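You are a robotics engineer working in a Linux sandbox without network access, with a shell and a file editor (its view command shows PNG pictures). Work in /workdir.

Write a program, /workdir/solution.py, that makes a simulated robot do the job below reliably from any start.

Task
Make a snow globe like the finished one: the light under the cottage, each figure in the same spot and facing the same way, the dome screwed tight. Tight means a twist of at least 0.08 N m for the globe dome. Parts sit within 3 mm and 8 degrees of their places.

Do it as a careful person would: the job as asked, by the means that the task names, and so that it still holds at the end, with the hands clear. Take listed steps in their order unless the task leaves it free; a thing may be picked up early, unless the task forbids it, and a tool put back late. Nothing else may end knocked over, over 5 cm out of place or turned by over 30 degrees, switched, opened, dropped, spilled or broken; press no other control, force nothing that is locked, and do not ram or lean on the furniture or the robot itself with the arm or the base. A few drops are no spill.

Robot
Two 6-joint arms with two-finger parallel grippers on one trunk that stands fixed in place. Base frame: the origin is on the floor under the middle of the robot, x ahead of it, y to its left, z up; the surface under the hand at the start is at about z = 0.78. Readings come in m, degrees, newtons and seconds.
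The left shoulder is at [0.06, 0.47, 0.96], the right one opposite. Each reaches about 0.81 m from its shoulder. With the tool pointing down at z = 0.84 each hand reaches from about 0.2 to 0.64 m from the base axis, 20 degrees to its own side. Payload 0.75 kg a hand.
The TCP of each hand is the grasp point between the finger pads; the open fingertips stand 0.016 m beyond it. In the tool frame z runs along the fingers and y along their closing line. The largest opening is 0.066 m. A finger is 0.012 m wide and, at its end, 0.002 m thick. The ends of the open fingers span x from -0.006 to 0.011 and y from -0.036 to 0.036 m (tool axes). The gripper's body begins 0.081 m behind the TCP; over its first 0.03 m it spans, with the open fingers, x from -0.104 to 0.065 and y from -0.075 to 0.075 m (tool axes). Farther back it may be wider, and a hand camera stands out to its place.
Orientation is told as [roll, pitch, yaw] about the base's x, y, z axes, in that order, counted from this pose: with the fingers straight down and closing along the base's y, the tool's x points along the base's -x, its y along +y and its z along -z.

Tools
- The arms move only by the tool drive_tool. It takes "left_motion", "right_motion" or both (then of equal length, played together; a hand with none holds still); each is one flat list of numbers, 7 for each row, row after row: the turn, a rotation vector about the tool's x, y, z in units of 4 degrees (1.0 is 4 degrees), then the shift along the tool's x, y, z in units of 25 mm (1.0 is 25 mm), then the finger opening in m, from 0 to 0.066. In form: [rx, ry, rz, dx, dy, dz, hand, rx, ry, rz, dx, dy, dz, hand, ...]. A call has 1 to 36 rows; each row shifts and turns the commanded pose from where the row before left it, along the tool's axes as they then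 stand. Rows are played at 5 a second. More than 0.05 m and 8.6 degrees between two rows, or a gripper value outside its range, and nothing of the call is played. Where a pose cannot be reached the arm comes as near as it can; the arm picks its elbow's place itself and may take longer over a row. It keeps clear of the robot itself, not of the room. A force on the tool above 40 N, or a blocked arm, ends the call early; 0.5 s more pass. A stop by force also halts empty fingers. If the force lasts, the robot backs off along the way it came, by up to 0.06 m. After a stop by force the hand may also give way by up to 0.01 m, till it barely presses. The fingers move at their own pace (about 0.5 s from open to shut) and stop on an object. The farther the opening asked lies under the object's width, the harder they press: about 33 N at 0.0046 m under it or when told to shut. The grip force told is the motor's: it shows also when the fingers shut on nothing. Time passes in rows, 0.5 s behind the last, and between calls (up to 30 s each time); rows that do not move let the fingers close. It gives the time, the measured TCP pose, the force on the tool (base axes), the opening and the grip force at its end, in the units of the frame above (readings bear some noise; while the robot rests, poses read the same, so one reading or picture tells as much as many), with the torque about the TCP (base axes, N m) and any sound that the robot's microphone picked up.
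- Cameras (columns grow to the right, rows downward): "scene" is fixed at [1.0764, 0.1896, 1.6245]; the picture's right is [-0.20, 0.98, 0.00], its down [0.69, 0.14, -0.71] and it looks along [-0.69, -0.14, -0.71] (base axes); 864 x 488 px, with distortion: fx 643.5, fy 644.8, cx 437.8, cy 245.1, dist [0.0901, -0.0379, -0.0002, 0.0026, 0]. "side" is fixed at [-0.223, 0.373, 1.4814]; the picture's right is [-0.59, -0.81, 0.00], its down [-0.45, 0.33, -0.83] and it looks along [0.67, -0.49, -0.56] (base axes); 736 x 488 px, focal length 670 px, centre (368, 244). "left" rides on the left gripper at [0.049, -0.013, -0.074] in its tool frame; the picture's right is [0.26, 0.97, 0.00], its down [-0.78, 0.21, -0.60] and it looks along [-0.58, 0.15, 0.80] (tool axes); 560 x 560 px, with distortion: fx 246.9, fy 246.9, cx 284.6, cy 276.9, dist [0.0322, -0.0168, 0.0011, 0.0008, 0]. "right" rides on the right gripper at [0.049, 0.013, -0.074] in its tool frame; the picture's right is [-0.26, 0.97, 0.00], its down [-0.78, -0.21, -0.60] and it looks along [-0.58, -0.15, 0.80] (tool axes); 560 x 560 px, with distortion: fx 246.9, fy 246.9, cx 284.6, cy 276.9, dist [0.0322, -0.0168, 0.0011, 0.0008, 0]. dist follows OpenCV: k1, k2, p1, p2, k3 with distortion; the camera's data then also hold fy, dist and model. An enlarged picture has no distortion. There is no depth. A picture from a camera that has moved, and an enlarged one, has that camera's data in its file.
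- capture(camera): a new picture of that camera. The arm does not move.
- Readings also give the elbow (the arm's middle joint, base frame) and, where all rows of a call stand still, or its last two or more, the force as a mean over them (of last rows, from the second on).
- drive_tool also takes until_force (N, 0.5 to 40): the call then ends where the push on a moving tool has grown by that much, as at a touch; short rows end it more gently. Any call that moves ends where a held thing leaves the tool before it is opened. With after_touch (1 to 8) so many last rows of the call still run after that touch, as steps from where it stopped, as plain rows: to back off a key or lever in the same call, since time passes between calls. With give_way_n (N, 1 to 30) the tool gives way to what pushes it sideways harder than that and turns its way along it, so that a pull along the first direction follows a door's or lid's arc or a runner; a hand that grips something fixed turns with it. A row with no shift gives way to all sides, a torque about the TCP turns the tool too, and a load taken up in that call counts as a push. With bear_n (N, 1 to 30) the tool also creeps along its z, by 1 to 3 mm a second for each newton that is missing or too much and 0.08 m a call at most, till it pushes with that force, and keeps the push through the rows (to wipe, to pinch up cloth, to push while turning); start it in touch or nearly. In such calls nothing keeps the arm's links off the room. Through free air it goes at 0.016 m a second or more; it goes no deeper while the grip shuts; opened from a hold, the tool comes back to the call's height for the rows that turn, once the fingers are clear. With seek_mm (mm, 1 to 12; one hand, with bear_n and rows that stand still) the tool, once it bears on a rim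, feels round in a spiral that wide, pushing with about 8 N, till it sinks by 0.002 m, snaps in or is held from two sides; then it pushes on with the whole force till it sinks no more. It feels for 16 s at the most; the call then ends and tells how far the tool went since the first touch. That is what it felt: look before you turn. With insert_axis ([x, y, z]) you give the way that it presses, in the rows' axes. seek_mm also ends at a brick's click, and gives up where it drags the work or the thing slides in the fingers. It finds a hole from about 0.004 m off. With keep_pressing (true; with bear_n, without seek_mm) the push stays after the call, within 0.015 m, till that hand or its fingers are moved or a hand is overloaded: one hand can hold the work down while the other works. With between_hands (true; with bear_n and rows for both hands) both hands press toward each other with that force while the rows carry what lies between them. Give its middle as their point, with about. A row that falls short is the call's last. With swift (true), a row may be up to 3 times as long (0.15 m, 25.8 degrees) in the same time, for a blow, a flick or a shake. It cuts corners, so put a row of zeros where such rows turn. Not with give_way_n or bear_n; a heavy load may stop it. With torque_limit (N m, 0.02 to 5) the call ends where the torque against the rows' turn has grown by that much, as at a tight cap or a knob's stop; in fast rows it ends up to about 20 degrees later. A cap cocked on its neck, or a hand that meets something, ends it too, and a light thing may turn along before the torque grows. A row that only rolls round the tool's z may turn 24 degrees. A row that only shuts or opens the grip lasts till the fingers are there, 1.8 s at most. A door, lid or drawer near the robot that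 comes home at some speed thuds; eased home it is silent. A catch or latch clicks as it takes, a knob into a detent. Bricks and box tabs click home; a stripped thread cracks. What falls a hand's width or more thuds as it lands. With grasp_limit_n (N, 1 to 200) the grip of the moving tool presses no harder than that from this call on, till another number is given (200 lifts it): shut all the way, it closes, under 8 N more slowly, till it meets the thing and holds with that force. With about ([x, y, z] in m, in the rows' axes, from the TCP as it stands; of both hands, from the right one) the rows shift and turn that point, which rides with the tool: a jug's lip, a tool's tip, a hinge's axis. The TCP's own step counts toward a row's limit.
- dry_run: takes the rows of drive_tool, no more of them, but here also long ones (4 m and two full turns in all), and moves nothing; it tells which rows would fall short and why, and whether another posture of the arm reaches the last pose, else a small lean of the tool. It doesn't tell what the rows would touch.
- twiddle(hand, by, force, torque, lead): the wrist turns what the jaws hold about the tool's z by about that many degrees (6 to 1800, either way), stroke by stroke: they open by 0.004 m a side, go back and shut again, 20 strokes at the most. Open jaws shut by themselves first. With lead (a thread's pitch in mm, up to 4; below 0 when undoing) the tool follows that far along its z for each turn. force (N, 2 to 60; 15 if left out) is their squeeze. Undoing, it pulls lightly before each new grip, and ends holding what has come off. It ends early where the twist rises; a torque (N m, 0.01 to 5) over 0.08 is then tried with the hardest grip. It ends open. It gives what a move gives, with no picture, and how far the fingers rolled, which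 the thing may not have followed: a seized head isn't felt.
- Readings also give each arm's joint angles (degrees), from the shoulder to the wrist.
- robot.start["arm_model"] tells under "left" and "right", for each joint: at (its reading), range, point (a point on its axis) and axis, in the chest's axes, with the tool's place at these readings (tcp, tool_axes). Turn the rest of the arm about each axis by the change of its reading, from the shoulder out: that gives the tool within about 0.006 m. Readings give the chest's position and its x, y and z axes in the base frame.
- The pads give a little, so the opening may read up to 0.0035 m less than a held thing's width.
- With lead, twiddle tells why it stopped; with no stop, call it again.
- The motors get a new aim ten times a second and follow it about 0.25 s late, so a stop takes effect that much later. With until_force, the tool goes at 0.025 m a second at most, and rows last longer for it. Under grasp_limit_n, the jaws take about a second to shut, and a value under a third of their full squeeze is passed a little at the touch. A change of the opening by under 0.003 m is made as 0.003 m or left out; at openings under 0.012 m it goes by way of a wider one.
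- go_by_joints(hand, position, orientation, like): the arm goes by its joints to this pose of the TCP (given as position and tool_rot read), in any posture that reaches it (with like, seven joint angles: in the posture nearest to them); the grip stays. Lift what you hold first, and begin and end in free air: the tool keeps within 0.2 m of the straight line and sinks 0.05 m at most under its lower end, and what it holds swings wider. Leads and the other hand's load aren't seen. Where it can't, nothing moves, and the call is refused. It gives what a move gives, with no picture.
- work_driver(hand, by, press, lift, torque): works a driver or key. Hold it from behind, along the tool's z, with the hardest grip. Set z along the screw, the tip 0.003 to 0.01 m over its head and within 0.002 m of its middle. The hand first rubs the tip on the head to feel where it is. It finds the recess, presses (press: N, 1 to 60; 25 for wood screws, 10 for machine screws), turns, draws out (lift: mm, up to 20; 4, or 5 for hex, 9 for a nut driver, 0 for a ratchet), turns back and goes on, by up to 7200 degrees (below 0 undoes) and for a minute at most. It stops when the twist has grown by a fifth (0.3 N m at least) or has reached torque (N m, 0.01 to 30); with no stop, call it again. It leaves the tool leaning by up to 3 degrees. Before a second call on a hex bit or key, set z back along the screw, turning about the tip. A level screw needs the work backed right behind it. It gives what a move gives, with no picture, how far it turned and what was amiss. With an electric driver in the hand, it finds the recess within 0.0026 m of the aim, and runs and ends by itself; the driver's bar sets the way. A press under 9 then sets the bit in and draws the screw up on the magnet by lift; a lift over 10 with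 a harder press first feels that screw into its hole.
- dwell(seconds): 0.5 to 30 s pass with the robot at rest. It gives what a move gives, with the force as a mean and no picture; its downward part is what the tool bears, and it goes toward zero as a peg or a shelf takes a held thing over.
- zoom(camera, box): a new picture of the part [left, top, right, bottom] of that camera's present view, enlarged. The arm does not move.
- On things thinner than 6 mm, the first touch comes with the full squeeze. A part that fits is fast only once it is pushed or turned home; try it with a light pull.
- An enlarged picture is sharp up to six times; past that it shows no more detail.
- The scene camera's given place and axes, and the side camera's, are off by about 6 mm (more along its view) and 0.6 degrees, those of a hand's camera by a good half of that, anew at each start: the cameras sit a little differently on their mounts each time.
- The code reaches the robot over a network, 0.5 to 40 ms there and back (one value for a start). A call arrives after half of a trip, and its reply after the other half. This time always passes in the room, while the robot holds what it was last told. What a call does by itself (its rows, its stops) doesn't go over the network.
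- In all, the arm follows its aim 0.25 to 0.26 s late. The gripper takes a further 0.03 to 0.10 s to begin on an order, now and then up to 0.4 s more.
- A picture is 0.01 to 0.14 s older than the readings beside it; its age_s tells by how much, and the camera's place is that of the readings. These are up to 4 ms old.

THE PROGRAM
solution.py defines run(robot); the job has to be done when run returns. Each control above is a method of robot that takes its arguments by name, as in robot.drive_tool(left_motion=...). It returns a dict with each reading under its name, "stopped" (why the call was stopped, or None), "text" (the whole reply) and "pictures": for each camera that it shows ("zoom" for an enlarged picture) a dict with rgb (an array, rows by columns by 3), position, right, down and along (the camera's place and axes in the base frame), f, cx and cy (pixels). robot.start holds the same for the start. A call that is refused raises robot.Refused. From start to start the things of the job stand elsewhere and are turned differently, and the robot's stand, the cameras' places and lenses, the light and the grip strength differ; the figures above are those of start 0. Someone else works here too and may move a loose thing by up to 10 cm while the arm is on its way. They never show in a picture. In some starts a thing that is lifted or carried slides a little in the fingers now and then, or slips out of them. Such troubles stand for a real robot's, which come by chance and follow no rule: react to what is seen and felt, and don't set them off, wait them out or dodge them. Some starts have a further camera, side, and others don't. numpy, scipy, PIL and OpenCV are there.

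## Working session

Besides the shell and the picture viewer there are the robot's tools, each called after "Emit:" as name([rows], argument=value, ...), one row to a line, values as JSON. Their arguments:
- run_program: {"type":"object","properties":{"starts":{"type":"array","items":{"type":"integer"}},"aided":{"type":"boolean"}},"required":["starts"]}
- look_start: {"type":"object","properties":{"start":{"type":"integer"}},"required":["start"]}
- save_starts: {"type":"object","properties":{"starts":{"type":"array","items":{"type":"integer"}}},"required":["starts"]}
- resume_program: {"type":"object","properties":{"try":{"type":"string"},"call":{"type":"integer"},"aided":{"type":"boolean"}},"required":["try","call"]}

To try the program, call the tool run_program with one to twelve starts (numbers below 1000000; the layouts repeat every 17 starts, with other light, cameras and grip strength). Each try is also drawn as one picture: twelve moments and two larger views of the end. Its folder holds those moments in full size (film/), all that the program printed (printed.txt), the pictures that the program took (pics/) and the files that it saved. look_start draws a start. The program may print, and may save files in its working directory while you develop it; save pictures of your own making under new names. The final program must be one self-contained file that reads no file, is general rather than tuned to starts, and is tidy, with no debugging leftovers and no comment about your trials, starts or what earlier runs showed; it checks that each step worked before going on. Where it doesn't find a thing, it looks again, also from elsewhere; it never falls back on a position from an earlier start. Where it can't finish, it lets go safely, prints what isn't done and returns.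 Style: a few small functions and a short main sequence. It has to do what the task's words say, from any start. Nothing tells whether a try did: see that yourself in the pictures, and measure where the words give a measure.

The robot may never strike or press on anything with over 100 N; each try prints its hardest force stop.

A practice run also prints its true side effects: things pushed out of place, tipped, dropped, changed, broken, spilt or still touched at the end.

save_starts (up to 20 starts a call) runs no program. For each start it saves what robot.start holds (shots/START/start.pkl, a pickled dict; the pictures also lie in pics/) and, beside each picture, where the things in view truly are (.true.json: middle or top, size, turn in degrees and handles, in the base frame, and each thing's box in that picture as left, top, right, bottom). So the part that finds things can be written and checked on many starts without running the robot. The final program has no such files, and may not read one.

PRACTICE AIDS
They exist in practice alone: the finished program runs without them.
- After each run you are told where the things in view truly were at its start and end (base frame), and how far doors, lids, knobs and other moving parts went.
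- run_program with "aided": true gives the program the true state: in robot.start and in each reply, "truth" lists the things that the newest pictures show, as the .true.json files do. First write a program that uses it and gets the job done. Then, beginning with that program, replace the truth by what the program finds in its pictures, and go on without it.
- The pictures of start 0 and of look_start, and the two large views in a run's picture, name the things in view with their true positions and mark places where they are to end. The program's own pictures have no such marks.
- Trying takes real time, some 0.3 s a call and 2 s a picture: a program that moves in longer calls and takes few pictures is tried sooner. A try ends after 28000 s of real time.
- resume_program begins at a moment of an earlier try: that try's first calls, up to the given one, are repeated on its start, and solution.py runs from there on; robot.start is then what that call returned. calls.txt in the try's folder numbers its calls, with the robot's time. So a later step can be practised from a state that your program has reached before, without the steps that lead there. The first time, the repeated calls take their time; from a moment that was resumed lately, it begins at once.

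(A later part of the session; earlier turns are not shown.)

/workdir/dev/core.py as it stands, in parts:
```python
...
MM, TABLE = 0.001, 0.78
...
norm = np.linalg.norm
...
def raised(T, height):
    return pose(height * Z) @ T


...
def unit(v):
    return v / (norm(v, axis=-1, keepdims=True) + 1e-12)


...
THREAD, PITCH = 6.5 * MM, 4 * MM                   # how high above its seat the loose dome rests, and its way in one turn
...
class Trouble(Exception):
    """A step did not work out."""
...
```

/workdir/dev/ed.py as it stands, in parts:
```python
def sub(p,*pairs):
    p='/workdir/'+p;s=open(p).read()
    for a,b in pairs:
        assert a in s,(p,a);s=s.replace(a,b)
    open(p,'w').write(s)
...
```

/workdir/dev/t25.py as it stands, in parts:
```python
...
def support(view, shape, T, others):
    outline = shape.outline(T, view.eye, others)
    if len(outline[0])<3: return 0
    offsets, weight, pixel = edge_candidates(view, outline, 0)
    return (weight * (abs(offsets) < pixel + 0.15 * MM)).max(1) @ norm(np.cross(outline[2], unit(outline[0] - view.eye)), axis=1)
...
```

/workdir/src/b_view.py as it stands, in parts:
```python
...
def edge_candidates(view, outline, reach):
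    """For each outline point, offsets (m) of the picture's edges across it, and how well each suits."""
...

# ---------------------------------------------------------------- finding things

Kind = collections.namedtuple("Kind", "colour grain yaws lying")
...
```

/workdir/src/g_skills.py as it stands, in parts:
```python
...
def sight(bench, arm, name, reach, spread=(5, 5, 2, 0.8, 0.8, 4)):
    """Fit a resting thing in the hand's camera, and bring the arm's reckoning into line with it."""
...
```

```bash
cd /workdir && cat src/f_bench.py src/g_skills.py src/h_main.py
```

```text
# ---------------------------------------------------------------- what is where

PARKED = {"left": np.array([10.0, -105, 105, 0, 75, 0]), "right": np.array([-15.0, -105, 105, 0, 75, 0])}


class Bench:
    """The two arms, and the shapes and poses of the things on the table."""

    def __init__(self, robot):
        self.robot = robot
        self.arms = [Arm(robot, side) for side in PARKED]
        self.shapes, self.things, self.done = dict(SHAPES), {}, []

    def seat(self, name):
        return self.things["plinth"] @ pose(np.array(SEATS[name]) * MM)

    def take_in(self, name):
        """Count a part as seated; one that goes under the dome belongs to the plinth's shape from now on."""
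        self.done.append(name)
        if name != "dome":
            pieces = [(colour, np.add(corners, SEATS[name])) for colour, corners in SHAPES[name].pieces]
            self.shapes["plinth"] = Shape(*self.shapes["plinth"].pieces, *pieces, spacing=1.5)
            self.things.pop(name, None)

    def room(self, without=None):
        things = {name: T for name, T in self.things.items() if name != without}
        domed = {"dome": 0, "sample": 25 * MM}
        return Room([(self.shapes[name], T) for name, T in things.items()]
                    + [(GLASS, T @ pose(domed[name] * Z)) for name, T in things.items() if name in domed])

    def screens(self, name, T, eye):
        """The other things that may hide some of a thing at pose T from the eye."""
        ray, near = place(T, self.shapes[name].middle) - eye, []
        for other, U in self.things.items():
            to_other = place(U, self.shapes[other].middle) - eye
            aside = to_other - ray * np.clip(to_other @ ray / (ray @ ray), 0, 1)
            if other != name and norm(aside) < self.shapes[name].radius + self.shapes[other].radius:
                near.append((self.shapes[other], U))
        return near

    def park(self):
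        for arm in self.arms:
            if abs(arm.joints - PARKED[arm.side]).max() > 8:
                travel(arm, self.room(), forward(arm.shoulder, PARKED[arm.side]))


# ---------------------------------------------------------------- searching the table

AREA = np.dstack(np.broadcast_arrays(*np.ogrid[0.17:0.69:0.002, -0.66:0.42:0.002], TABLE))
BOARD_HOLES = np.array([(0, 35), (0, -35), (55, -35), (-55, 35)]) * MM


def patch(name):
    """The points of a thing that bear its telling colour."""
    shape, colour = SHAPES[name], KINDS[name].colour
    return shape.points[(shape.colours == colour) & (shape.points[:, 2] > 0.1 * (colour == "gold"))]


def blobs(view, name):
    """The points at which the thing's telling colour stands out, the strongest first."""
    spots, sigma = AREA + Z * patch(name)[:, 2].mean(), 0.7 * patch(name).std(0).mean() / (2 * MM)
    tint = view.sample(view.tint(KINDS[name].colour), spots)
    near, wide = (cv2.GaussianBlur(tint, (0, 0), s) for s in (sigma, 3 * sigma))
    heat = near[..., 0] * norm(near - wide, axis=2).clip(max=1)
    peaks = (heat == cv2.dilate(heat, np.ones((9, 9)))) & (heat > 0.02)
    return spots[peaks][np.argsort(-heat[peaks])]


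def ray_at(eye, point, z):
    return eye + (point - eye) * (z - eye[2]) / (point[..., 2:] - eye[2])


def settle(bench, name, T, eye):
    """Slide a thing along the line of sight onto what bears it."""
    corners = place(T, SHAPES[name].corners)
    foot = np.r_[corners[corners[:, 2] < corners[:, 2].min() + 2 * MM, :2].mean(0), corners[:, 2].min()]
    pegged = name not in RIMS and T[2, 2] > 0.9
    for base, rise, bears in (("plinth", 31.5 if name == "dome" else 36, lambda p: norm(p) < 48 * MM or "dome" in bench.done),
                              ("board", 6, lambda p: pegged and norm(BOARD_HOLES - p, axis=1).min() < 4.5 * MM),
                              ("board", 16, lambda p: (abs(p) < [0.083, 0.061]).all())):
        there = ray_at(eye, foot, TABLE + rise * MM)
        if name in SEATS and base in bench.things and bears(place(inv(bench.things[base]), there)[:2]):
            return pose(there - foot) @ T
    return pose(ray_at(eye, foot, TABLE) - foot) @ T


def in_line(name, poses, eye, spot):
    """The poses, moved over the table until the thing's telling colour is in line with the spot."""
    marks = np.array(poses)[:, :3] @ np.r_[patch(name).mean(0), 1]
    return [pose(ray_at(eye, spot, mark[2]) - mark) @ T for T, mark in zip(poses, marks)]


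def unexplained(bench, eye, spots):
    """Those of the spots whose colour does not come from a thing that is known already."""
    for name, T in bench.things.items():
        hides = lambda shape, U: shape.hides(place(inv(U), eye), place(inv(U), ray_at(eye, spots, spots[:, 2:] - 15 * MM)))
        taken = hides(SHAPES[name], T) & (name != "board")
        if name == "sample":
            taken |= hides(GLASS, raised(T, 25 * MM))
        if name == "plinth":
            taken &= norm(ray_at(eye, spots, TABLE + 36 * MM) - T[:3, 3], axis=1) > 0.06
            for part in bench.done:
                taken |= hides(SHAPES[part], bench.seat(part))
        spots = spots[~taken]
    return spots


def examine(bench, name, view, poses, reach):
    """The share of a thing that is seen at its best fit near these poses, and that fit."""
    shape, grain = bench.shapes[name], KINDS[name].grain
    colours, T = match(view, shape, poses, grid(reach, 0.7 * grain), grain)
    T = settle(bench, name, T, view.eye)
    others = bench.screens(name, T, view.eye)
    T, share = refine(view, shape, T, (15, 15, 15, 0.5, 0.5, 6), 1.4 * grain, others)
    in_view = view.shows(shape.outline(T, view.eye, others)[0]).sum() / len(shape.outline(T, view.eye)[0])
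    return share * min(1.6 * in_view, 1) * min(colours / 0.35, 1) + 0.04 * (T[2, 2] > 0.9), settle(bench, name, T, view.eye)


def find(bench, name, view, look):
    """Search a wide view for a thing, and make sure of it in an enlarged picture."""
    shape, (_, grain, yaws, lying), eye = bench.shapes[name], KINDS[name], view.eye
    spots = unexplained(bench, eye, blobs(view, name))[:6 if name in ("plinth", "board") else 30]
    upright = [resting(name, np.zeros(2), TABLE, yaw=yaw) for yaw in yaws]
    fallen = [resting(name, np.zeros(2), TABLE, way, yaw) for way in lying for yaw in range(0, 360, 10)]
    reach = 1.2 * patch(name).std(0).max() + 8 * MM
    step, fits = max(1.4 * grain, reach / 10), [(0, None)]
    for poses in filter(None, (upright, fallen)):
        rough = [match(view, shape, in_line(name, poses[::2], eye, spot), grid(reach, step), step) for spot in spots]
        fits += [examine(bench, name, view, [spun(name, T, a) for a in (0, -5, 5, -10, 10)], 1.5 * step)
                 for _, T in sorted(rough, key=first)[-6:]]
        if max(fits, key=first)[0] > 0.55:
            break
    for share, T in sorted(fits, key=first)[:-4:-1]:
        if share > 0.2:
            close, spot = look(place(T, shape.corners), 20 * MM), place(T, patch(name).mean(0))
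            groups = [[T]] + [in_line(name, poses[k:k + 6], eye, spot) for poses in (upright, fallen) for k in range(0, len(poses), 6)]
            share, T = max((examine(bench, name, close, group, 4 * grain) for group in groups), key=first)
            if share > (0.44 if lying else 0.28):
                return facing(close, T) if name == "cottage" else T
    return None


def viewpoints(bench):
    """Wide views of the table, each with its way to enlarge: the scene camera's, then the hands' from several places."""
    scene = View(bench.robot.start["pictures"]["scene"])
    zoom = lambda points, margin: enlarged(bench.robot, "scene", scene, points, margin)
    tiles = [tile[::5, ::5].reshape(-1, 3) for strip in np.array_split(AREA, 2) for tile in np.array_split(strip, 3, 1)]
    pictures = [zoom(np.vstack(tiles), 1.0)] + [zoom(tile, 30 * MM) for tile in tiles]
    yield pasted(pictures, scene.size, 2.2), lambda points, margin: View(zoom(points, margin))
    for arm, ys in zip(bench.arms, [(0.2, 0.05), (-0.15, -0.35)]):
        for y in ys if not arm.load else ():
            spot = np.array([0.36, y, 1.03])
            travel(arm, bench.room(), tool_pose(spot, heading(spot - arm.shoulder), 30))
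            yield arm.look(spot[None], 1.0), arm.look
        bench.park()


def survey(bench):
    """Bring the places of all things up to date. Once the dome is on, it stands for the whole globe."""
    bench.park()
    view = View(bench.robot.capture(camera="scene")["pictures"]["scene"])
    loose = ["dome"] if "dome" in bench.done else [name for name in KINDS if name not in bench.done]
    wanted = [name for name in loose if name not in (arm.load for arm in bench.arms) and not still_there(bench, name, view)]
    before = {name: bench.things.pop(name) for name in wanted if name in bench.things}
    for view, look in viewpoints(bench) if wanted else ():
        for name in wanted:
            T = None if name in bench.things else find(bench, name, view, look)
            if T is not None:
                moved = name not in before or norm((T - before[name])[:3] @ np.r_[SHAPES[name].middle, 1]) > 4 * MM
                bench.things[name] = T if moved else before[name]
        if all(name in bench.things for name in wanted):
            break
    if "dome" in bench.done and "dome" in bench.things:
        bench.things.setdefault("plinth", pose(TABLE * Z))[:2, 3] = bench.things["dome"][:2, 3]


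def still_there(bench, name, view):
    """Whether a thing is seen where it was last; a plinth is judged by the dome if that covers it."""
    if name not in bench.things:
        return False
    if name == "plinth" and "dome" in bench.things and norm((bench.things["dome"] - bench.seat("dome"))[:3, 3]) < 20 * MM:
        name = "dome"
    T, grain = bench.things[name], 1.4 * KINDS[name].grain
    return match(view, bench.shapes[name], [T], grid(4 * MM, MM), grain, bench.screens(name, T, view.eye))[0] > 0.36


# ---------------------------------------------------------------- close looks

def sight(bench, arm, name, reach, spread=(5, 5, 2, 0.8, 0.8, 4)):
    """Fit a resting thing in the hand's camera, and bring the arm's reckoning into line with it."""
    shape, grain, T = bench.shapes[name], KINDS[name].grain, bench.things[name]
    view = arm.look(np.vstack([place(U, s.corners) for s, U in [(shape, T), *arm.screens()[1:]]]), reach + 4 * MM)
    others = arm.screens() + bench.screens(name, T, view.eye)
    poses = [spun(name, T, a) for a in ((0, -4, 4, -8, 8) if reach > 10 * MM else [0])]
    found = match(view, shape, poses, grid(reach, min(grain, reach / 4)), grain, others)[1]
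    found, share = refine(view, shape, found, spread, 1.4 * grain, others)
    if share < 0.25:
        del bench.things[name]
        raise Trouble(f"the {name} is not where it was")
    if arm.load:
        check_hold(arm, view, [(fingers(arm.gap), arm.tool), (shape, found)])
    camera = inv(arm.tool) @ view.frame
    if name == "cottage":
        found = facing(view, found)
    if name in ("plinth", "board") and share > 0.5:
        found = arm.calibrate(found)
    slip = (T - found)[:3, 3] * [1, 1, 0]
    if norm(slip) < 15 * MM or not arm.ready:
        arm.shoulder += slip
        found = pose(slip) @ found
    bench.things[name] = found
    view.frame = arm.tool @ camera
    if T[:3, 0] @ found[:3, 0] < 0:
        raise Trouble(f"the {name} faces the other way")
    return view


def check_hold(arm, view, others):
    """Fit the held part anew, as it may have slid or turned between the fingers."""
    shape, tool = SHAPES[arm.load], arm.tool
    T, pad = tool @ arm.held, tool @ pose(np.array([3, 0, 11]) * MM)
    poses = [pad @ turn(Y, a) @ inv(pad) @ T for a in range(-24, 25, 4)]
    slid = match(view, shape, poses, grid(10 * MM, MM, tool[:3, 0], tool[:3, 2]), MM, others)[1]
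    ray = unit(place(T, shape.middle) - view.eye)
    starts = [pose(d * MM * ray) @ U for U in (T, slid) for d in (0, -3, 3)]
    fits = [refine(view, shape, U, (2, 2, 2, 3, 3, 3), 1.5 * MM, others) for U in starts]
    moved = lambda U: norm(place(U, shape.corners) - place(T, shape.corners), axis=1).max()
    found, share = max(fits, key=lambda fit: fit[1] - min(20 * moved(fit[0]), 0.12))
    if share < 0.15:
        raise Trouble(f"the {arm.load} is not seen between the fingers")
    arm.held = inv(tool) @ (facing(view, found) if arm.load == "cottage" else found)


def check_seat(bench, arm, name):
    """See whether a part that was let go sits in its place."""
    view, seat = sight(bench, arm, "plinth", 6 * MM), raised(bench.seat(name), THREAD * (name == "dome"))
    others = arm.screens() + [(bench.shapes["plinth"], bench.things["plinth"])]
    T, share = refine(view, SHAPES[name], seat, (2, 2, 2, 3, 3, 3), 1.5 * MM, others)
    if share < 0.25:
        raise Trouble(f"the {name} is not seen in its place")
    bench.things[name] = facing(view, T) if name == "cottage" else T
    off = inv(seat) @ bench.things[name]
    if norm(off[:3, 3]) > 2.4 * MM or angle(off[:3, 2], Z) > 4 or (name not in ROUND and angle(off[:3, 0], X) > 6):
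        raise Trouble(f"the {name} does not sit in its place")


def prepare(bench, arm):
    """Before an arm's first job, calibrate its camera and joints over a big, flat thing."""
    name = "board" if arm.side == "left" and "board" in bench.things else "plinth"
    centre = place(bench.things[name], SHAPES[name].middle)
    tools = np.array([tool_pose(centre + height * Z, heading(centre - arm.shoulder), lean)
                      for height in (0.12, 0.15, 0.2) for lean in range(12, 50, 4)])
    cost = strain(arm, bench.room(), tools, WIDEST, [0]) + 0.1 * np.arange(len(tools))
    travel(arm, bench.room(), tools[cost.argmin()])
    arm.find_fingers()
    sight(bench, arm, name, 50 * MM, (15, 15, 15, 5, 5, 5))
    sight(bench, arm, name, 8 * MM, (5, 5, 5, 2, 2, 4))
    arm.ready = True


# ---------------------------------------------------------------- moving parts

SQUEEZE = 20


def hover(bench, arm, T):
    travel(arm, bench.room(), raised(T, RISE + 20 * MM * (arm.load == "dome")))


def pick(bench, name, move):
    """Take a part with the planned grasp and lift it."""
    arm = move.arm
    target = lambda height: raised(bench.things[name], height) @ move.grasp
    bench.things[name] = move.start
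    arm.opening = min(move.width + 30 * MM, WIDEST)
    hover(bench, arm, target(0))
    sight(bench, arm, name, 22 * MM)
    arm.opening = move.width + PLAY
    arm.glide(target(RISE))
    arm.alight(target(15 * MM), 2 * MM, tries=2)
    sight(bench, arm, name, 4 * MM)
    arm.alight(target(0), MM, tries=4, hop=5 * MM)
    arm.grip(0, grasp_limit_n=SQUEEZE)
    T = bench.things.pop(name)
    if not -5 * MM < arm.gap - move.width < 3 * MM:
        raise Trouble(f"the fingers did not close on the {name}")
    arm.load, arm.held = name, inv(arm.tool) @ T
    arm.glide(raised(arm.tool, 14 * MM), pace=0.08)
    arm.glide(raised(arm.tool, RISE - 14 * MM), pace=0.3)


def let_go(arm):
    """Open the fingers a little and lift them clear."""
    arm.relax()
    arm.load = None
    arm.grip(arm.gap + PLAY + MM)
    arm.glide(raised(arm.tool, 20 * MM), pace=0.2)


def set_down(bench, arm, goal):
    """Stand or lay the held part on the table."""
    target = lambda height: raised(goal, height) @ inv(arm.held)
    hover(bench, arm, target(0))
    arm.alight(target(14 * MM), 2 * MM, tries=2)
    check_hold(arm, arm.look(place(arm.tool @ arm.held, SHAPES[arm.load].corners), 10 * MM), arm.screens()[:1])
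    arm.alight(target(6 * MM), 2 * MM, tries=1)
    arm.glide(target(-5 * MM), pace=0.05)
    bench.things[arm.load] = goal
    let_go(arm)
    arm.glide(raised(arm.tool, RISE - 20 * MM))


def peck(bench, arm, target):
    """Bring the held part down on its place, again and again until it goes in."""
    rim, floor = RIMS.get(arm.load, 9.5) * MM, THREAD * (arm.load == "dome")
    off = lambda: (arm.tool @ arm.held - bench.seat(arm.load))[:3, 3]
    drift = np.zeros(3)
    for count in range(14):
        aside = turn(Z, 137 * count)[:3, 0] * max(count - 3, 0) ** 0.5 * 0.5 * MM
        arm.alight(pose(aside - drift) @ target(rim + 3 * MM), 0.8 * MM, tries=3, hop=4 * MM)
        arm.glide(raised(arm.tool, rim - 7 * MM - off()[2]), pace=0.08)
        sight(bench, arm, "plinth", 4 * MM)
        drift[:2] += 0.25 * (off() - aside)[:2].clip(-2 * MM, 2 * MM)
        if norm(off()[:2]) < 1.5 * MM or off()[2] < rim - 2 * MM:
            arm.glide(raised(arm.tool, floor - 5 * MM - off()[2]), pace=0.08)
            sight(bench, arm, "plinth", 4 * MM)
            if off()[2] < (rim + floor) / 2:
                return
    raise Trouble(f"the {arm.load} does not go into its place")


def insert(bench, arm, goal):
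    """Put the held part into its place on the plinth."""
    name, spin = arm.load, inv(bench.seat(arm.load)) @ goal
    target = lambda height: raised(bench.seat(name), height) @ spin @ inv(arm.held)
    hover(bench, arm, target(0))
    sight(bench, arm, "plinth", 25 * MM)
    if angle(arm.tool[:3, 1], target(0)[:3, 1]) > 45:
        raise Trouble(f"the {name} is held the wrong way round")
    for height in (90, 45, RIMS.get(name, 9.5) + 6)[name != "dome":]:
        arm.alight(target(height * MM), 1.5 * MM, tries=2)
        sight(bench, arm, "plinth", 4 * MM)
    peck(bench, arm, target)
    let_go(arm)
    arm.grip(min(arm.opening + 20 * MM, WIDEST) if name in ("cottage", "dome") else arm.opening)
    check_seat(bench, arm, name)
    bench.take_in(name)
    arm.glide(raised(arm.tool, RISE - 20 * MM))


def recover(bench, arm):
    """After trouble, get the hand clear, with what it holds if that is still there."""
    if arm.load is None or arm.gap < 3 * MM or "left the tool" in (arm.reply["stopped"] or ""):
        arm.load = None
        arm.grip(arm.opening or arm.gap + PLAY)
    arm.glide(raised(arm.tool, np.clip(TABLE + 0.26 - arm.tool[2, 3], 0, RISE)), pace=0.3)


# ---------------------------------------------------------------- screwing the dome

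TWIST_STEP, PRESS = 12, 16 * MM      # degrees between two readings of the twist; how far below the dome the hand aims


def stroke(bench):
    """The arm, the grasp on the dome's knob and the range of yaws that give the longest turn."""
    room, foot, options = bench.room("dome"), bench.things["dome"][:3, 3], []
    for arm, lean in itertools.product(bench.arms, (0, 4, 8, 12, 18, 24)):
        grasp = grasp_pose(0, 127, 0, lean, across=0)
        yaws = heading(foot - arm.shoulder) + np.arange(150, -151, -TWIST_STEP)
        tools = np.array([pose(foot) @ turn(Z, yaw) @ grasp for yaw in yaws])
        yaws = yaws[np.isfinite(strain(arm, room, tools, 42 * MM, (0, 0.2)))]
        yaws = max(np.split(yaws, np.flatnonzero(np.diff(yaws) < -1.5 * TWIST_STEP) + 1), key=len)
        options.append((min(len(yaws), 12) - lean / 2 + len(yaws) / 100, arm, grasp, yaws))
    return max(options, key=first)[1:]


def twist(arm, poses, twists):
    """Turn the dome through the poses, pressing on it so that the plinth stays put.
    Ends early, with True, where the twist has risen well beyond the thread's friction."""
    arm.grip(0, grasp_limit_n=30)
    if abs(arm.gap - 25 * MM) > 4 * MM:
        raise Trouble("the fingers did not close on the dome's knob")
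    path = inverse(arm.shoulder, poses)[0]
    path += arm.press(PRESS) - path[0]
    for step in zip(path, path[1:]):
        arm.follow(step)
        twists.append(-arm.tool[:3, 2] @ arm.reply[arm.side + "_torque"] / -arm.tool[2, 2])
        rise = np.array(twists[-4:]) - max(np.median([0.07] * 9 + twists), 0.07)
        if rise[-1] > 0.24 or (len(rise) == 4 and rise.min() > 0.1):
            return True
    return False


def screw(bench):
    """Turn the dome in strokes until two in a row find it tight, and see that it has gone all the way down."""
    arm, grasp, yaws = stroke(bench)
    if len(yaws) < 4:
        raise Trouble("neither hand can turn the dome")
    if not arm.ready:
        prepare(bench, arm)
    target = lambda yaw, above=0: pose(bench.things["dome"][:3, 3] + above * Z) @ turn(Z, yaw) @ grasp
    twists, tight = [], 0
    try:
        arm.opening = 50 * MM
        travel(arm, bench.room(), target(yaws[0], 30 * MM))
        sight(bench, arm, "dome", 25 * MM)
        while tight < 2 and len(twists) * TWIST_STEP < 900:
            arm.alight(target(yaws[0]), 1.2 * MM, tries=3)
            sight(bench, arm, "dome", 5 * MM)
            arm.alight(target(yaws[0]), 1.2 * MM, tries=2)
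            poses = np.array([target(yaw, PITCH * (yaw - yaws[0]) / 360) for yaw in yaws])
            tight = tight + 1 if twist(arm, poses, twists) else 0
            arm.relax()
            arm.grip(50 * MM)
            here = heading((arm.tool @ inv(grasp) @ turn(Z, -yaws.mean()))[:, 0]) + yaws.mean()
            arm.glide(*[target(yaw, 2 * MM) for yaw in yaws[::-1] if yaw > here - TWIST_STEP], pace=1)
            sight(bench, arm, "dome", 12 * MM)
    finally:
        recover(bench, arm)
    if tight < 2 or (bench.things["dome"] - bench.seat("dome"))[2, 3] > 2.5 * MM:
        raise Trouble("the dome is not screwed down tight")
    bench.done.append("screwing")


# ---------------------------------------------------------------- the job

STEPS = ["light", "cottage", "deer", "small fir", "lantern", "tall fir", "dome", "screwing"]


def bring(bench, name):
    """Pick a part up and take it to its place, or one step nearer to it."""
    move = plan(bench.arms, bench.room(name), name, bench.things[name], bench.seat(name))
    spin = inv(bench.seat(name)) @ move.goal
    try:
        if not move.arm.ready:
            prepare(bench, move.arm)
        pick(bench, name, move)
        if move.final:
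            insert(bench, move.arm, bench.seat(name) @ spin)
        else:
            set_down(bench, move.arm, move.goal)
    except Trouble:
        recover(bench, move.arm)
        raise


def unload(bench, arm, retry):
    """Get rid of a part that is still held after trouble: into its place if that is to be tried again, else onto the table."""
    room = bench.room()
    seat = easiest(arm, room, [bench.seat(arm.load)]) if retry and "plinth" in bench.things else None
    spot = easiest(arm, room, relays(room, arm.load)) if seat is None else None
    try:
        if seat is not None:
            insert(bench, arm, seat)
        elif spot is not None:
            set_down(bench, arm, spot)
    except Trouble:
        recover(bench, arm)
        raise


def advance(bench, step, attempt):
    """Look how things stand, and do what comes next for this step."""
    survey(bench)
    holder = next((arm for arm in bench.arms if arm.load), None)
    name = "dome" if step == "screwing" else step
    if holder:
        unload(bench, holder, attempt % 3 > 0)
    elif name not in bench.things or "plinth" not in bench.things:
        raise Trouble(f"the {name} or the plinth is nowhere to be seen")
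    elif step == "screwing":
        screw(bench)
    else:
        bring(bench, name)


def run(robot):
    bench = Bench(robot)
    for step in STEPS:
        for attempt in range(10):
            try:
                advance(bench, step, attempt)
            except Trouble as trouble:
                print("Trying again:", trouble)
            if step in bench.done:
                break
        else:
            break
    try:
        for arm in bench.arms:
            if arm.load:
                unload(bench, arm, False)
        bench.park()
    except Trouble as trouble:
        print(trouble)
    missing = [step for step in STEPS if step not in bench.done]
    print("Not done: " + ", ".join(missing) if missing else "The snow globe is finished.")
```

```bash
cd /workdir && cat dev/t25.py; echo -----; cat dev/harness.py; echo ----; cat dev/build.py dev/pecks.sh dev/last.sh dev/res.sh dev/ed.py; ls runs | tail -20
```

```text
import pickle,sys,types
from core import *
import core
from data import NAMES,truth_pose
np.set_printoptions(precision=1,suppress=True,linewidth=200,floatmode='fixed')
def support(view, shape, T, others):
    outline = shape.outline(T, view.eye, others)
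    if len(outline[0])<3: return 0
    offsets, weight, pixel = edge_candidates(view, outline, 0)
    return (weight * (abs(offsets) < pixel + 0.15 * MM)).max(1) @ norm(np.cross(outline[2], unit(outline[0] - view.eye)), axis=1)
def hold(arm,view,others,mode):
    shape, tool = SHAPES[arm.load], arm.tool
    T, pad = tool @ arm.held, tool @ pose(np.array([3, 0, 11]) * MM)
    poses = [pad @ turn(Y, a) @ inv(pad) @ T for a in range(-24, 25, 4)]
    slid = match(view, shape, poses, grid(10 * MM, MM, tool[:3, 0], tool[:3, 2]), MM, others)[1]
    ray = unit(place(T, shape.middle) - view.eye)
    moved = lambda U: norm(place(U, shape.corners) - place(T, shape.corners), axis=1).max()
    if mode<2:
        starts = [pose(d * MM * ray) @ U for U in (T, slid) for d in (0, -3, 3)]
        fits = [refine(view, shape, U, (2, 2, 2, 3, 3, 3), 1.5 * MM, others) for U in starts]
    else:
        fits=[refine(view,shape,T,(.3,.3,.3,.5,.5,.5),.7*MM,others)]+[refine(view, shape, pose(d * MM * ray) @U, (2, 2, 2, 3, 3, 3), 1.5 * MM, others) for U in (T, slid) for d in (0, -3, 3)]
    if mode==0: found, share = max(fits, key=lambda fit: fit[1] - min(20 * moved(fit[0]), 0.12))
    else: found, share = max(fits, key=lambda fit: support(view,shape,fit[0],others)*(1-min(40*moved(fit[0]),.2)))
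    arm.held = inv(tool) @ found
    return share
V=[0,1,2];E={}
for d in sys.argv[2:]:
    H=pickle.load(open(f'../runs/{d}/dump.pkl','rb'))[0];prev=None;chain={}
    for h in H:
        fresh=prev is None or prev['load']!=h['load'] or not np.allclose(prev.get('after',0),h['held']);prev=h
        if fresh: chain={}
        if h['plinth'] is None or not h['truth']: continue
        view=View({**h['pic'],'rgb':cv2.imdecode(h['png'],1)});view.frame=h['frame']
        b=types.SimpleNamespace(shapes=dict(SHAPES),things={},done=[])
        for n in h['seated']: Bench.take_in(b,n)
        others=[(fingers(h['gap']),h['tool']),(b.shapes['plinth'],h['plinth'])]
        tr={NAMES[t['name']]:t for t in h['truth'] if t['name'] in NAMES}
        ok=h['load'] in tr and 'plinth' in tr
        if ok: true=place(inv(truth_pose(tr['plinth'])),np.array(tr[h['load']]['centre']))/MM
        o=[];bad=False
        for k in V:
            arm=types.SimpleNamespace(load=h['load'],tool=h['tool'],held=chain.get(k,h['held']))
            q=hold(arm,view,others,k);chain[k]=arm.held
            if not ok: continue
            T=inv(h['plinth'])@arm.tool@arm.held;e=np.r_[place(T,SHAPES[arm.load].middle)/MM-true,angle(T[:3,2],Z)-tr[h['load']]['tilt']]
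            o.append(f"{e}");E.setdefault((h['load'],k),[]).append(e);bad|=norm(e[:3])>3 or abs(e[3])>3
        if bad: print(d[-3:],h['n'],h['load'],*o,flush=True)
pickle.dump(E,open(sys.argv[1],'wb'))
-----
import sys,os,time,pickle,traceback
import core
from core import *
from data import NAMES,truth_pose
from dv import draw
np.set_printoptions(precision=1,suppress=True,linewidth=200,floatmode='fixed')
F=open('log.txt','w');N=[0];S={'b':None,'fits':[]}
def log(*a):
    b=S['b'];t=max(x.reply['time'] for x in b.arms) if b else 0
    print(f'{t:5.0f}',*a,file=F,flush=True)
def snap(tag,view,items,others=()):
    N[0]+=1;cv2.imwrite(f'v{N[0]:03d}_{tag.replace(" ","")}.jpg',draw(view,items,others,crop=False,size=560));return N[0]
def truth(r):
    out={}
    for t in r.get('truth',[]):
        if t['name'] in NAMES:
            out[NAMES[t['name']]]=truth_pose(t);S.setdefault('raw',{})[NAMES[t['name']]]=t
    return out
D=np.array([1e3,1e3,1e3,57.3,57.3,57.3])
def wrap(obj,name):
    def deco(fn):
        old=getattr(obj,name);setattr(obj,name,lambda *a,**k:fn(old,*a,**k))
    return deco
@wrap(core.Bench,'__init__')
def _(old,self,robot): old(self,robot);S['b']=self
@wrap(core,'refine')
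def _(old,view,shape,T,*a,**k):
    r=old(view,shape,T,*a,**k);S['fits'].append((view,shape,r[0],r[1]));return r
def told(arm,name):
    th=truth(arm.reply)
    if name in th and 'plinth' in th:
        t=S['raw'][name];p=place(inv(th['plinth']),np.array(t['centre']))/MM-SEATS[name]-SHAPES[name].middle/MM
        return f"TRUE rel {p} yaw {(t['yaw']-S['raw']['plinth']['yaw']+180)%360-180:.0f} tilt {t['tilt']} pl {S['raw']['plinth']['centre'][:2]} {S['raw']['plinth']['yaw']}"
    return ''
@wrap(core,'sight')
def _(old,bench,arm,name,reach,*a):
    S['then']=(arm.tool[:3,3]-S.get('at',0))/MM;S['fits']=[];s0=arm.shoulder.copy();T0=bench.things[name];H=arm.held;T1=lambda:bench.things.get(name,S['fits'][0][2])
    try: return old(bench,arm,name,reach,*a)
    finally:
      if S['fits']:
        v,sh,T,q=S['fits'][0];items=[(sh,T1())];x=''
        if arm.load and len(S['fits'])>1 and 'plinth' in bench.things:
            items.append((SHAPES[arm.load],arm.tool@arm.held));rel=inv(bench.seat(arm.load))@arm.tool@arm.held
            x=f"held {max(f[3] for f in S['fits'][1:]):.2f} moved {norm(step_to(H,arm.held)[:3])/MM:.1f},{norm(step_to(H,arm.held)[3:])*57:.1f} rel {rel[:3,3]/MM} tilt {rel[:2,2]*57}"+(f" yaw {heading(rel[:2,0]):.1f}" if arm.load not in ROUND else '')+f" Fz {arm.reply[arm.side+'_ft_force'][2]} miss {S['miss']} then {S['then']}"
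        n=snap(name,v,items)
        log(f' v{n} {name} {q:.2f} shift',(arm.shoulder-s0)[:2]/MM,x or step_to(T0,T1())*D)
@wrap(core,'plan')
def _(old,arms,room,name,*a):
    t=time.time();m=old(arms,room,name,*a);l=[np.degrees(np.arctan2(-T[2,0],-T[2,2])) for T in(m.start@m.grasp,m.goal@m.grasp)]
    log('==',name,m.arm.side,'lean',np.round(l),'w',m.width,'from',m.start[:3,3].round(3).tolist(),'to','seat' if m.final else m.goal[:3,3].round(3).tolist(),f'{time.time()-t:.1f}s');return m
@wrap(core,'prepare')
def _(old,bench,arm): old(bench,arm);log(' prepared',arm.side,'cam',arm.camera_shift/MM,'off',arm.offsets,'sh',(arm.shoulder-arm.base)/MM)
@wrap(core.Arm,'find_fingers')
def _(old,arm):
    S['fits']=[];old(arm);f=S['fits'];log(' fingers',*[f'{T[:3,3]/MM} {q:.2f}' for _,_,T,q in f[-3:]],'rival',max([q for _,_,T,q in f if norm(T[:3,3]+arm.camera_shift)>3*MM],default=0).round(2))
@wrap(core.Arm,'grip')
def _(old,arm,opening,**k):
    old(arm,opening,**k)
    if opening==0: log(' gap',round(arm.gap/MM,1),'F',arm.reply[arm.side+'_finger_force'],'miss',S.get('miss'),'trim',arm.trim/MM)
@wrap(core.Arm,'alight')
def _(old,arm,T,*a,**k): old(arm,T,*a,**k);S['miss']=(arm.tool-T)[:3,3]/MM;S['at']=arm.tool[:3,3]-arm.shoulder;S['at']=arm.tool[:3,3]
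@wrap(core.Arm,'note')
def _(old,arm,r):
    old(arm,r)
    if S['b']:
        for l in r.get('text','').split('\n'):
            if 'sound' in l or 'heard' in l or 'reach' in l or l.startswith('stopped'): log(' !!',l[:200])
@wrap(core,'let_go')
def _(old,arm):
    name=arm.load;x=told(arm,name) if name else '';old(arm)
    if name and x: log(' before letting go',x);log(' after',told(arm,name))
@wrap(core,'check_seat')
def _(old,bench,arm,name):
    try: old(bench,arm,name)
    finally:
        v,sh,T,q=S['fits'][-1]
        if sh is SHAPES[name]: o=inv(bench.seat(name))@T;log(f' v{snap("seat"+name,v,[(sh,T)])} SEAT {name} {q:.2f}',o[:3,3]/MM,f'tilt {angle(o[:3,2],Z):.1f} yaw {heading(o[:,0]):.1f}')
@wrap(core,'find')
def _(old,bench,name,view,look):
    S['ex']=[];T=old(bench,name,view,look);best=max([e for e in S['ex'] if e[0] is not view] or S['ex'] or [None],key=lambda e:e and e[1])
    if best: N[0]+=1;cv2.imwrite(f'v{N[0]:03d}_find{name.replace(" ","")}.jpg',draw(best[0],[(bench.shapes[name],best[2])],size=400))
    x=f"{name[:3]} {'MISS' if T is None else ''}{best[1]*100 if best else 0:.0f}"
    if T is not None: x+=f' {T[0,3]:.3f},{T[1,3]:.3f},{(T[2,3]-TABLE)/MM:.0f}'+(f' y{heading(T[:,0]):.0f}' if name not in ROUND else '')+(f' tilt{angle(T[:3,2],Z):.0f}' if T[2,2]<.99 else '')
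    S['found'].append(x);return T
@wrap(core,'examine')
def _(old,bench,name,view,*a): r=old(bench,name,view,*a);S['ex'].append((view,*r));return r
@wrap(core,'survey')
def _(old,bench):
    S['found']=[]
    try: old(bench)
    finally:
        if S['found']: log('SURVEY',f'v{N[0]}',' | '.join(S['found']))
@wrap(core,'twist')
def _(old,arm,poses,tw):
    n=len(tw);r=old(arm,poses,tw);truth(arm.reply);d,p=(S.get('raw',{}).get(n,dict(yaw=0,centre=[0,0,0],tilt=0)) for n in('dome','plinth'))
    log(' twists',*[round(t*100) for t in tw[n:]],r,'Fz',arm.reply[arm.side+'_ft_force'][2],'dome',d['centre'][2],'pl',p['yaw'],p['centre'][:2]);return r
@wrap(core,'screw')
def _(old,bench):
    try: old(bench)
    finally:
        if 'dome' in bench.things: log(' twists height',round((bench.things['dome']-bench.seat('dome'))[2,3]/MM,1))
def final(robot):
    r=robot.capture(camera='scene');th=truth(r)
    if 'plinth' not in th: return
    o=[]
    for n in SEATS:
        if n in th:
            t=S['raw'][n];p=place(inv(th['plinth']),np.array(t['centre']))/MM-SEATS[n]-SHAPES[n].middle/MM;y=(t['yaw']-S['raw']['plinth']['yaw']+180)%360-180
            o.append(n[:3]+(' ok' if norm(p)<2.2 and t['tilt']<4 and (n in ROUND or abs(y)<4) else f" BAD {p} yaw {y:.0f} tilt {t['tilt']}"))
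    log('FINAL',*o,'plinth',S['raw']['plinth']['centre'][:2],S['raw']['plinth']['yaw'])
# ---- dumps and checkpoints
import copy
S['calls']=0;S['holds']=[];S['lags']=[]
class Counting:
    def __init__(s,r): s.r=r;s.start=r.start;s.Refused=r.Refused
    def __getattr__(s,k):
        def f(**a):
            S['calls']+=1;r=getattr(s.r,k)(**a)
            if k=='zoom': S['pic']=r['pictures']['zoom']
            return r
        return f
@wrap(core,'check_hold')
def _(old,arm,view,others):
    d=dict(load=arm.load,png=cv2.imencode('.jpg',S['pic']['rgb'],[1,97])[1],pic={k:v for k,v in S['pic'].items() if k!='rgb'},frame=view.frame.copy(),tool=arm.tool,held=arm.held,gap=arm.gap,
           plinth=others[1][1] if len(others)>1 else None,seated=list(S['b'].done),truth=arm.reply.get('truth'),n=N[0]+1)
    S['holds'].append(d);old(arm,view,others);d['after']=arm.held
@wrap(core.Arm,'follow')
def _(old,arm,path,*a,**k):
    before=arm.read.copy();old(arm,path,*a,**k);S['lags'].append((arm.side,arm.load,arm.aim.copy(),arm.read.copy(),arm.way.copy(),before,arm.reply[arm.side+'_ft_force'],arm.reply[arm.side+'_torque']))
def checkpoint(bench,tag):
    st=dict(things=copy.deepcopy(bench.things),seated=list(bench.done),arms=[{k:copy.deepcopy(v) for k,v in vars(a).items() if k not in('robot','lens')} for a in bench.arms],calls=S['calls'])
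    for a in st['arms']: a['reply']={k:v for k,v in a['reply'].items() if k!='pictures'}
    pickle.dump(st,open(f"cp{S['calls']}.pkl",'wb'));log('CP',S['calls'],tag)
@wrap(core,'survey')
def _(old,bench): checkpoint(bench,'survey');old(bench)
@wrap(core,'screw')
def _(old,bench,*a): checkpoint(bench,'screw');return old(bench,*a)
def resume(robot,folder,call):
    """make the next Bench take over the state at that checkpoint"""
    import dv
    robot.start['pictures']={c:dv.load(sorted(__import__('glob').glob(f'/workdir/runs/*{folder[3:]}/pics/000_{c}.png'))[-1][:-4]) for c in('scene','left','right')}
    robot.start.setdefault('arm_model',pickle.load(open('/workdir/shots/0/start.pkl','rb'))['arm_model'])
    S['calls']=call;f=f'/workdir/runs/{folder}/cp{call}.pkl'
    if not os.path.exists(f): return
    st=pickle.load(open(f,'rb'))
    @wrap(core.Bench,'__init__')
    def _(old,self,robot):
        old(self,robot)
        for n in st['seated']: self.take_in(n)
        self.things=st['things']
        for a,d in zip(self.arms,st['arms']): vars(a).update(d)
def run(robot,main=None):
    import builtins
    core.print=lambda *a:(log('PRINT',*a),builtins.print(*a))
    try: (main or core.run)(Counting(robot))
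    except Exception: log(traceback.format_exc());raise
    finally:
        if S.get('tw'): log(' twists',S['tw'])
        pickle.dump((S['holds'],S['lags']),open('dump.pkl','wb'))
    final(robot);log('END')

def part(folder,call,steps=None,main=None):
    def go(robot):
        resume(robot,folder,call)
        if steps: core.STEPS[:]=core.STEPS[core.STEPS.index(steps[0]):core.STEPS.index(steps[-1])+1]
        run(robot,main)
    return go
----
import glob
src=''.join(open(f).read() for f in sorted(glob.glob('/workdir/src/?_*.py')))
open('/workdir/dev/core.py','w').write(src)
#!/bin/bash
# one line per move: pecks, seat check, troubles
cd /workdir; n=$(ls runs | tail -1 | cut -d_ -f1)
for d in runs/${n}_*; do echo; echo "#### $d"; sed 's/  */ /g; s/-0\.0\b/0/g; s/\[ /[/g; s/tall fir/tall/; s/small fir/small/' $d/log.txt | awk '
/ == /{l=$6" "$7; gsub(/\.0/,"",l); printf "\n%s %s %s%s%s: ",$1,$3,substr($4,1,1),l,($0~/to seat/?"":" relay"); next}
/ gap /{ if (match($0,/miss \[[^]]*\]/)) printf "g%s%s ",$3,substr($0,RSTART+5,RLENGTH-5)}
/held/{ if (match($0,/rel \[[^]]*\]/)) {r=substr($0,RSTART+5,RLENGTH-6); split(r,a," "); if (a[3]<11.9) printf "(%s) ",r}}
/SEAT/{printf "SEAT %s ",$5}
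/MISS/{printf "\n  %s ",substr($0,1,200)}
/PRINT|twists|FINAL|Error|!!/{printf "\n  %s ",substr($0,1,200)}' | cut -c1-300; done
#!/bin/bash
# show the logs of the last run batch
cd /workdir; n=$(ls runs | tail -1 | cut -d_ -f1)
for d in runs/${n}_*; do echo "#### $d"; sed 's/  */ /g; s/-0\.0\b/0/g; s/\[ /[/g' $d/log.txt | grep -E "${1:-.}" | cut -c1-${2:-220}; done
#!/bin/bash
# res.sh folder call first [last]
cat > /workdir/solution.py <<F
import sys; sys.path.insert(0,'/workdir/dev')
import harness
run=harness.part('$1',$2,['$3','${4:-screwing}'])
F
def sub(p,*pairs):
    p='/workdir/'+p;s=open(p).read()
    for a,b in pairs:
        assert a in s,(p,a);s=s.replace(a,b)
    open(p,'w').write(s)
def cut(p,a,b,new):
    p='/workdir/'+p;s=open(p).read();i=s.index(a);j=s.index(b,i) if b else len(s)
    open(p,'w').write(s[:i]+new+s[j:])
029_start104
029_start118
030_start104
030_start118
031_start104
031_start110
031_start118
032_start110
033_start118
034_start118
035_start118
036_start118
037_start118
038_start110
039_start110
040_start110
041_start204
041_start207
041_start208
041_start219
```

```bash
cd /workdir/dev && cat > /tmp/e.py <<'EOF'
from ed import *
sub('src/b_view.py',('''# ---------------------------------------------------------------- finding things
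''','''def support(view, shape, T, others):
    """How great a length of the shape's edges lies on edges of the picture."""
    outline = shape.outline(T, view.eye, others)
    if len(outline[0]) < 3:
        return 0.0
    offsets, weight, pixel = edge_candidates(view, outline, 0)
    lengths = norm(np.cross(outline[2], unit(outline[0] - view.eye)), axis=1)
    return (weight * (abs(offsets) < pixel + 0.15 * MM)).max(1) @ lengths


# ---------------------------------------------------------------- finding things
'''))
sub('src/f_bench.py',('if share > (0.44 if lying else 0.28):','if share > (0.28 if not lying else 0.44 if T[2, 2] > 0.9 else 0.52):'))
sub('src/g_skills.py',
('key=lambda fit: fit[1] - min(20 * moved(fit[0]), 0.12))','key=lambda fit: support(view, shape, fit[0], others) * max(1 - 40 * moved(fit[0]), 0.8))'),
('''    view, seat = sight(bench, arm, "plinth", 6 * MM), raised(bench.seat(name), THREAD * (name == "dome"))
    others =''','''    expected = lambda: raised(bench.seat(name), THREAD * (name == "dome"))
    bench.things[name] = expected()
    view, seat = sight(bench, arm, "plinth", 6 * MM), expected()
    others ='''),
('''    if share < 0.25:
        raise Trouble(f"the {name} is not seen in its place")
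''','''    if share < 0.25:
        del bench.things[name]
        raise Trouble(f"the {name} is not seen in its place")
'''),
('''    off = lambda: (arm.tool @ arm.held - bench.seat(arm.load))[:3, 3]
    drift = np.zeros(3)
''','''    off = lambda held=None: (arm.tool @ (arm.held if held is None else held) - bench.seat(arm.load))[:3, 3]
    drift, unpushed = np.zeros(3), arm.held
'''),
('''            if off()[2] < (rim + floor) / 2:
''','''            if max(off()[2], off(unpushed)[2]) < (rim + floor) / 2 and norm(off()[:2]) < 3 * MM + floor:
'''))
EOF
PYTHONPATH=. python3 /tmp/e.py && python3 build.py && cp full.py ../solution.py && cat full.py && python3 -c "import core"
```

```text
import sys
sys.path.insert(0,'/workdir/dev')
import harness
run=harness.run
```

Emit:
run_program(starts=[204,209,210,211,213,214], aided=true)

```text
start 204: the simulator could not run this start; take another

start 209: the simulator could not run this start; take another

start 210: the simulator could not run this start; take another

start 211: the simulator could not run this start; take another

start 213: the simulator could not run this start; take another

start 214: the simulator could not run this start; take another
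```

```bash
cd /workdir && dev/pecks.sh
```

```text
#### runs/042_start204

9 light r[10 10]: 

#### runs/042_start209

9 light r[20 21]: 

#### runs/042_start210

9 light r[10 9]: 

#### runs/042_start211

9 light l[10 10] relay: 

#### runs/042_start213

9 light l[9 10] relay: 

#### runs/042_start214

9 light l[40 40]: 
```

```bash
cd /workdir && ls -la runs/042_start204 runs/042_start214; cat runs/042_start204/log.txt | cut -c1-300; cat runs/042_start204/printed.txt | tail; tail -5 runs/042_start204/calls.txt | cut -c1-200; ps aux --sort=-%cpu | head -8 | cut -c1-200; free -m; df -h /workdir /tmp | cat
```

```text
runs/042_start204:
total 748
drwxr-xr-x  4 agent agent  4096 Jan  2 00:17 .
drwxr-xr-x 71 agent agent  4096 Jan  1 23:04 ..
drwxr-xr-x  2 agent agent  4096 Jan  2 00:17 .link
-rw-r--r--  1 agent agent 10342 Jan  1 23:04 cp0.pkl
-rw-r--r--  1 agent agent   782 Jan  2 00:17 log.txt
drwxr-xr-x  2 agent agent  4096 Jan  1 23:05 pics
-rw-r--r--  1 agent agent     0 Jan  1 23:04 printed.txt
-rw-r--r--  1 agent agent    76 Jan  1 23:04 solution.py
-rw-r--r--  1 agent agent 54995 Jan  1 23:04 v001_findsample.jpg
-rw-r--r--  1 agent agent 58264 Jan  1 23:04 v002_findplinth.jpg
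-rw-r--r--  1 agent agent 62915 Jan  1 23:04 v003_finddome.jpg
-rw-r--r--  1 agent agent 56306 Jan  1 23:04 v004_findboard.jpg
-rw-r--r--  1 agent agent 40752 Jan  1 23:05 v005_findcottage.jpg
-rw-r--r--  1 agent agent 41652 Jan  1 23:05 v006_findtallfir.jpg
-rw-r--r--  1 agent agent 36601 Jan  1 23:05 v007_findsmallfir.jpg
-rw-r--r--  1 agent agent 36288 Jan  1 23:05 v008_findlantern.jpg
-rw-r--r--  1 agent agent 40295 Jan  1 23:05 v009_finddeer.jpg
-rw-r--r--  1 agent agent 31880 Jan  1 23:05 v010_findlight.jpg
-rw-r--r--  1 agent agent 94409 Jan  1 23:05 v011_plinth.jpg
-rw-r--r--  1 agent agent 82355 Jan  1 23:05 v012_plinth.jpg
-rw-r--r--  1 agent agent 67757 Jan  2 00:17 v013_light.jpg

runs/042_start214:
total 480
drwxr-xr-x  4 agent agent  4096 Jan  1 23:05 .
drwxr-xr-x 71 agent agent  4096 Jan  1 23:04 ..
drwxr-xr-x  2 agent agent  4096 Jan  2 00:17 .link
-rw-r--r--  1 agent agent 12510 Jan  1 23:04 cp0.pkl
-rw-r--r--  1 agent agent   373 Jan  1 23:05 log.txt
drwxr-xr-x  2 agent agent  4096 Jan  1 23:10 pics
-rw-r--r--  1 agent agent     0 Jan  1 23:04 printed.txt
-rw-r--r--  1 agent agent    76 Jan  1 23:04 solution.py
-rw-r--r--  1 agent agent 64590 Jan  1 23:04 v001_findsample.jpg
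-rw-r--r--  1 agent agent 54753 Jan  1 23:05 v002_findplinth.jpg
-rw-r--r--  1 agent agent 61525 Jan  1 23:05 v003_finddome.jpg
-rw-r--r--  1 agent agent 50265 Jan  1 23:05 v004_findboard.jpg
-rw-r--r--  1 agent agent 36611 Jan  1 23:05 v005_findcottage.jpg
-rw-r--r--  1 agent agent 30699 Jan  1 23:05 v006_findtallfir.jpg
-rw-r--r--  1 agent agent 30048 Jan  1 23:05 v007_findsmallfir.jpg
-rw-r--r--  1 agent agent 32799 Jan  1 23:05 v008_findlantern.jpg
-rw-r--r--  1 agent agent 35772 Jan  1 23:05 v009_finddeer.jpg
-rw-r--r--  1 agent agent 32329 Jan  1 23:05 v010_findlight.jpg
    0 CP 0 survey
    9 SURVEY v10 sam 53 0.421,-0.473,0 y0 | pli 68 0.515,-0.118,1 y-16 | dom 71 0.411,-0.302,0 | boa 84 0.411,0.070,1 y88 | cot 100 0.376,-0.178,0 y93 | tal 90 0.570,0.017,0 | sma 90 0.437,0.205,0 | lan 72 0.446,0.122,6 | dee 78 0.376,0.071,6 y-92 | lig 68 0.390,-0.103,0
    9 == light right lean [10.0 10.0] w 0.016 from [0.39, -0.103, 0.78] to seat 0.1s
   37  fingers [ 0.3  0.9 -1.5] 0.64 [ 0.1  1.0 -1.7] 0.64 [ 0.0  0.9 -1.5] 0.67 rival 0.56
   37  v11 plinth 0.77 shift [ 1.4 30.2] [ 0.0  0.0  0.6 -0.3  0.4 -1.2]
   37  v12 plinth 0.69 shift [0.5 2.3] [ 0.0  0.0 -1.2  0.0 -0.4 -0.3]
   37  prepared right cam [-0.1 -0.9  1.5] off [-0.2  0.2  0.1 -4.1 -1.6 -0.3] sh [ 2.0 32.5  0.0]
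   42  v13 light 0.89 shift [ 0.8 -3.2] [ 0.0  0.0  0.2  0.3 -0.6 -7.7]
USER       PID %CPU %MEM    VSZ   RSS TTY      STAT START   TIME COMMAND
root        51  3.8  0.0      0     0 ?        S    Jan01  27:52 [kswapd0]
root         1  0.3  0.3  66096 13680 ?        S<Ll Jan01   2:26 /process_api --firecracker-init --addr 0.0.0.0:2024 --max-ws-buffer-size 32768 --block-local-connections --log-vsock-port 5002 --contro
root       356  0.2  0.0      0     0 ?        I<   Jan01   1:48 [kworker/1:1H-kblockd]
root      7996  0.2  0.0      0     0 ?        I    Jan01   0:14 [kworker/0:1-cgroup_pidlist_destroy]
root      8344  0.1  0.0      0     0 ?        I    Jan01   0:07 [kworker/1:1-cgroup_pidlist_destroy]
root      8830  0.1  0.0      0     0 ?        I    00:17   0:00 [kdamond.0]
               total        used        free      shared  buff/cache   available
Mem:            3984         308        3723          13         153        3676
Swap:              0           0           0
Filesystem      Size  Used Avail Use% Mounted on
/dev/vda        252G  4.7G   77G   6% /
/dev/vda        252G  4.7G   77G   6% /tail: cannot open 'runs/042_start204/calls.txt' for reading: No such file or directory
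```

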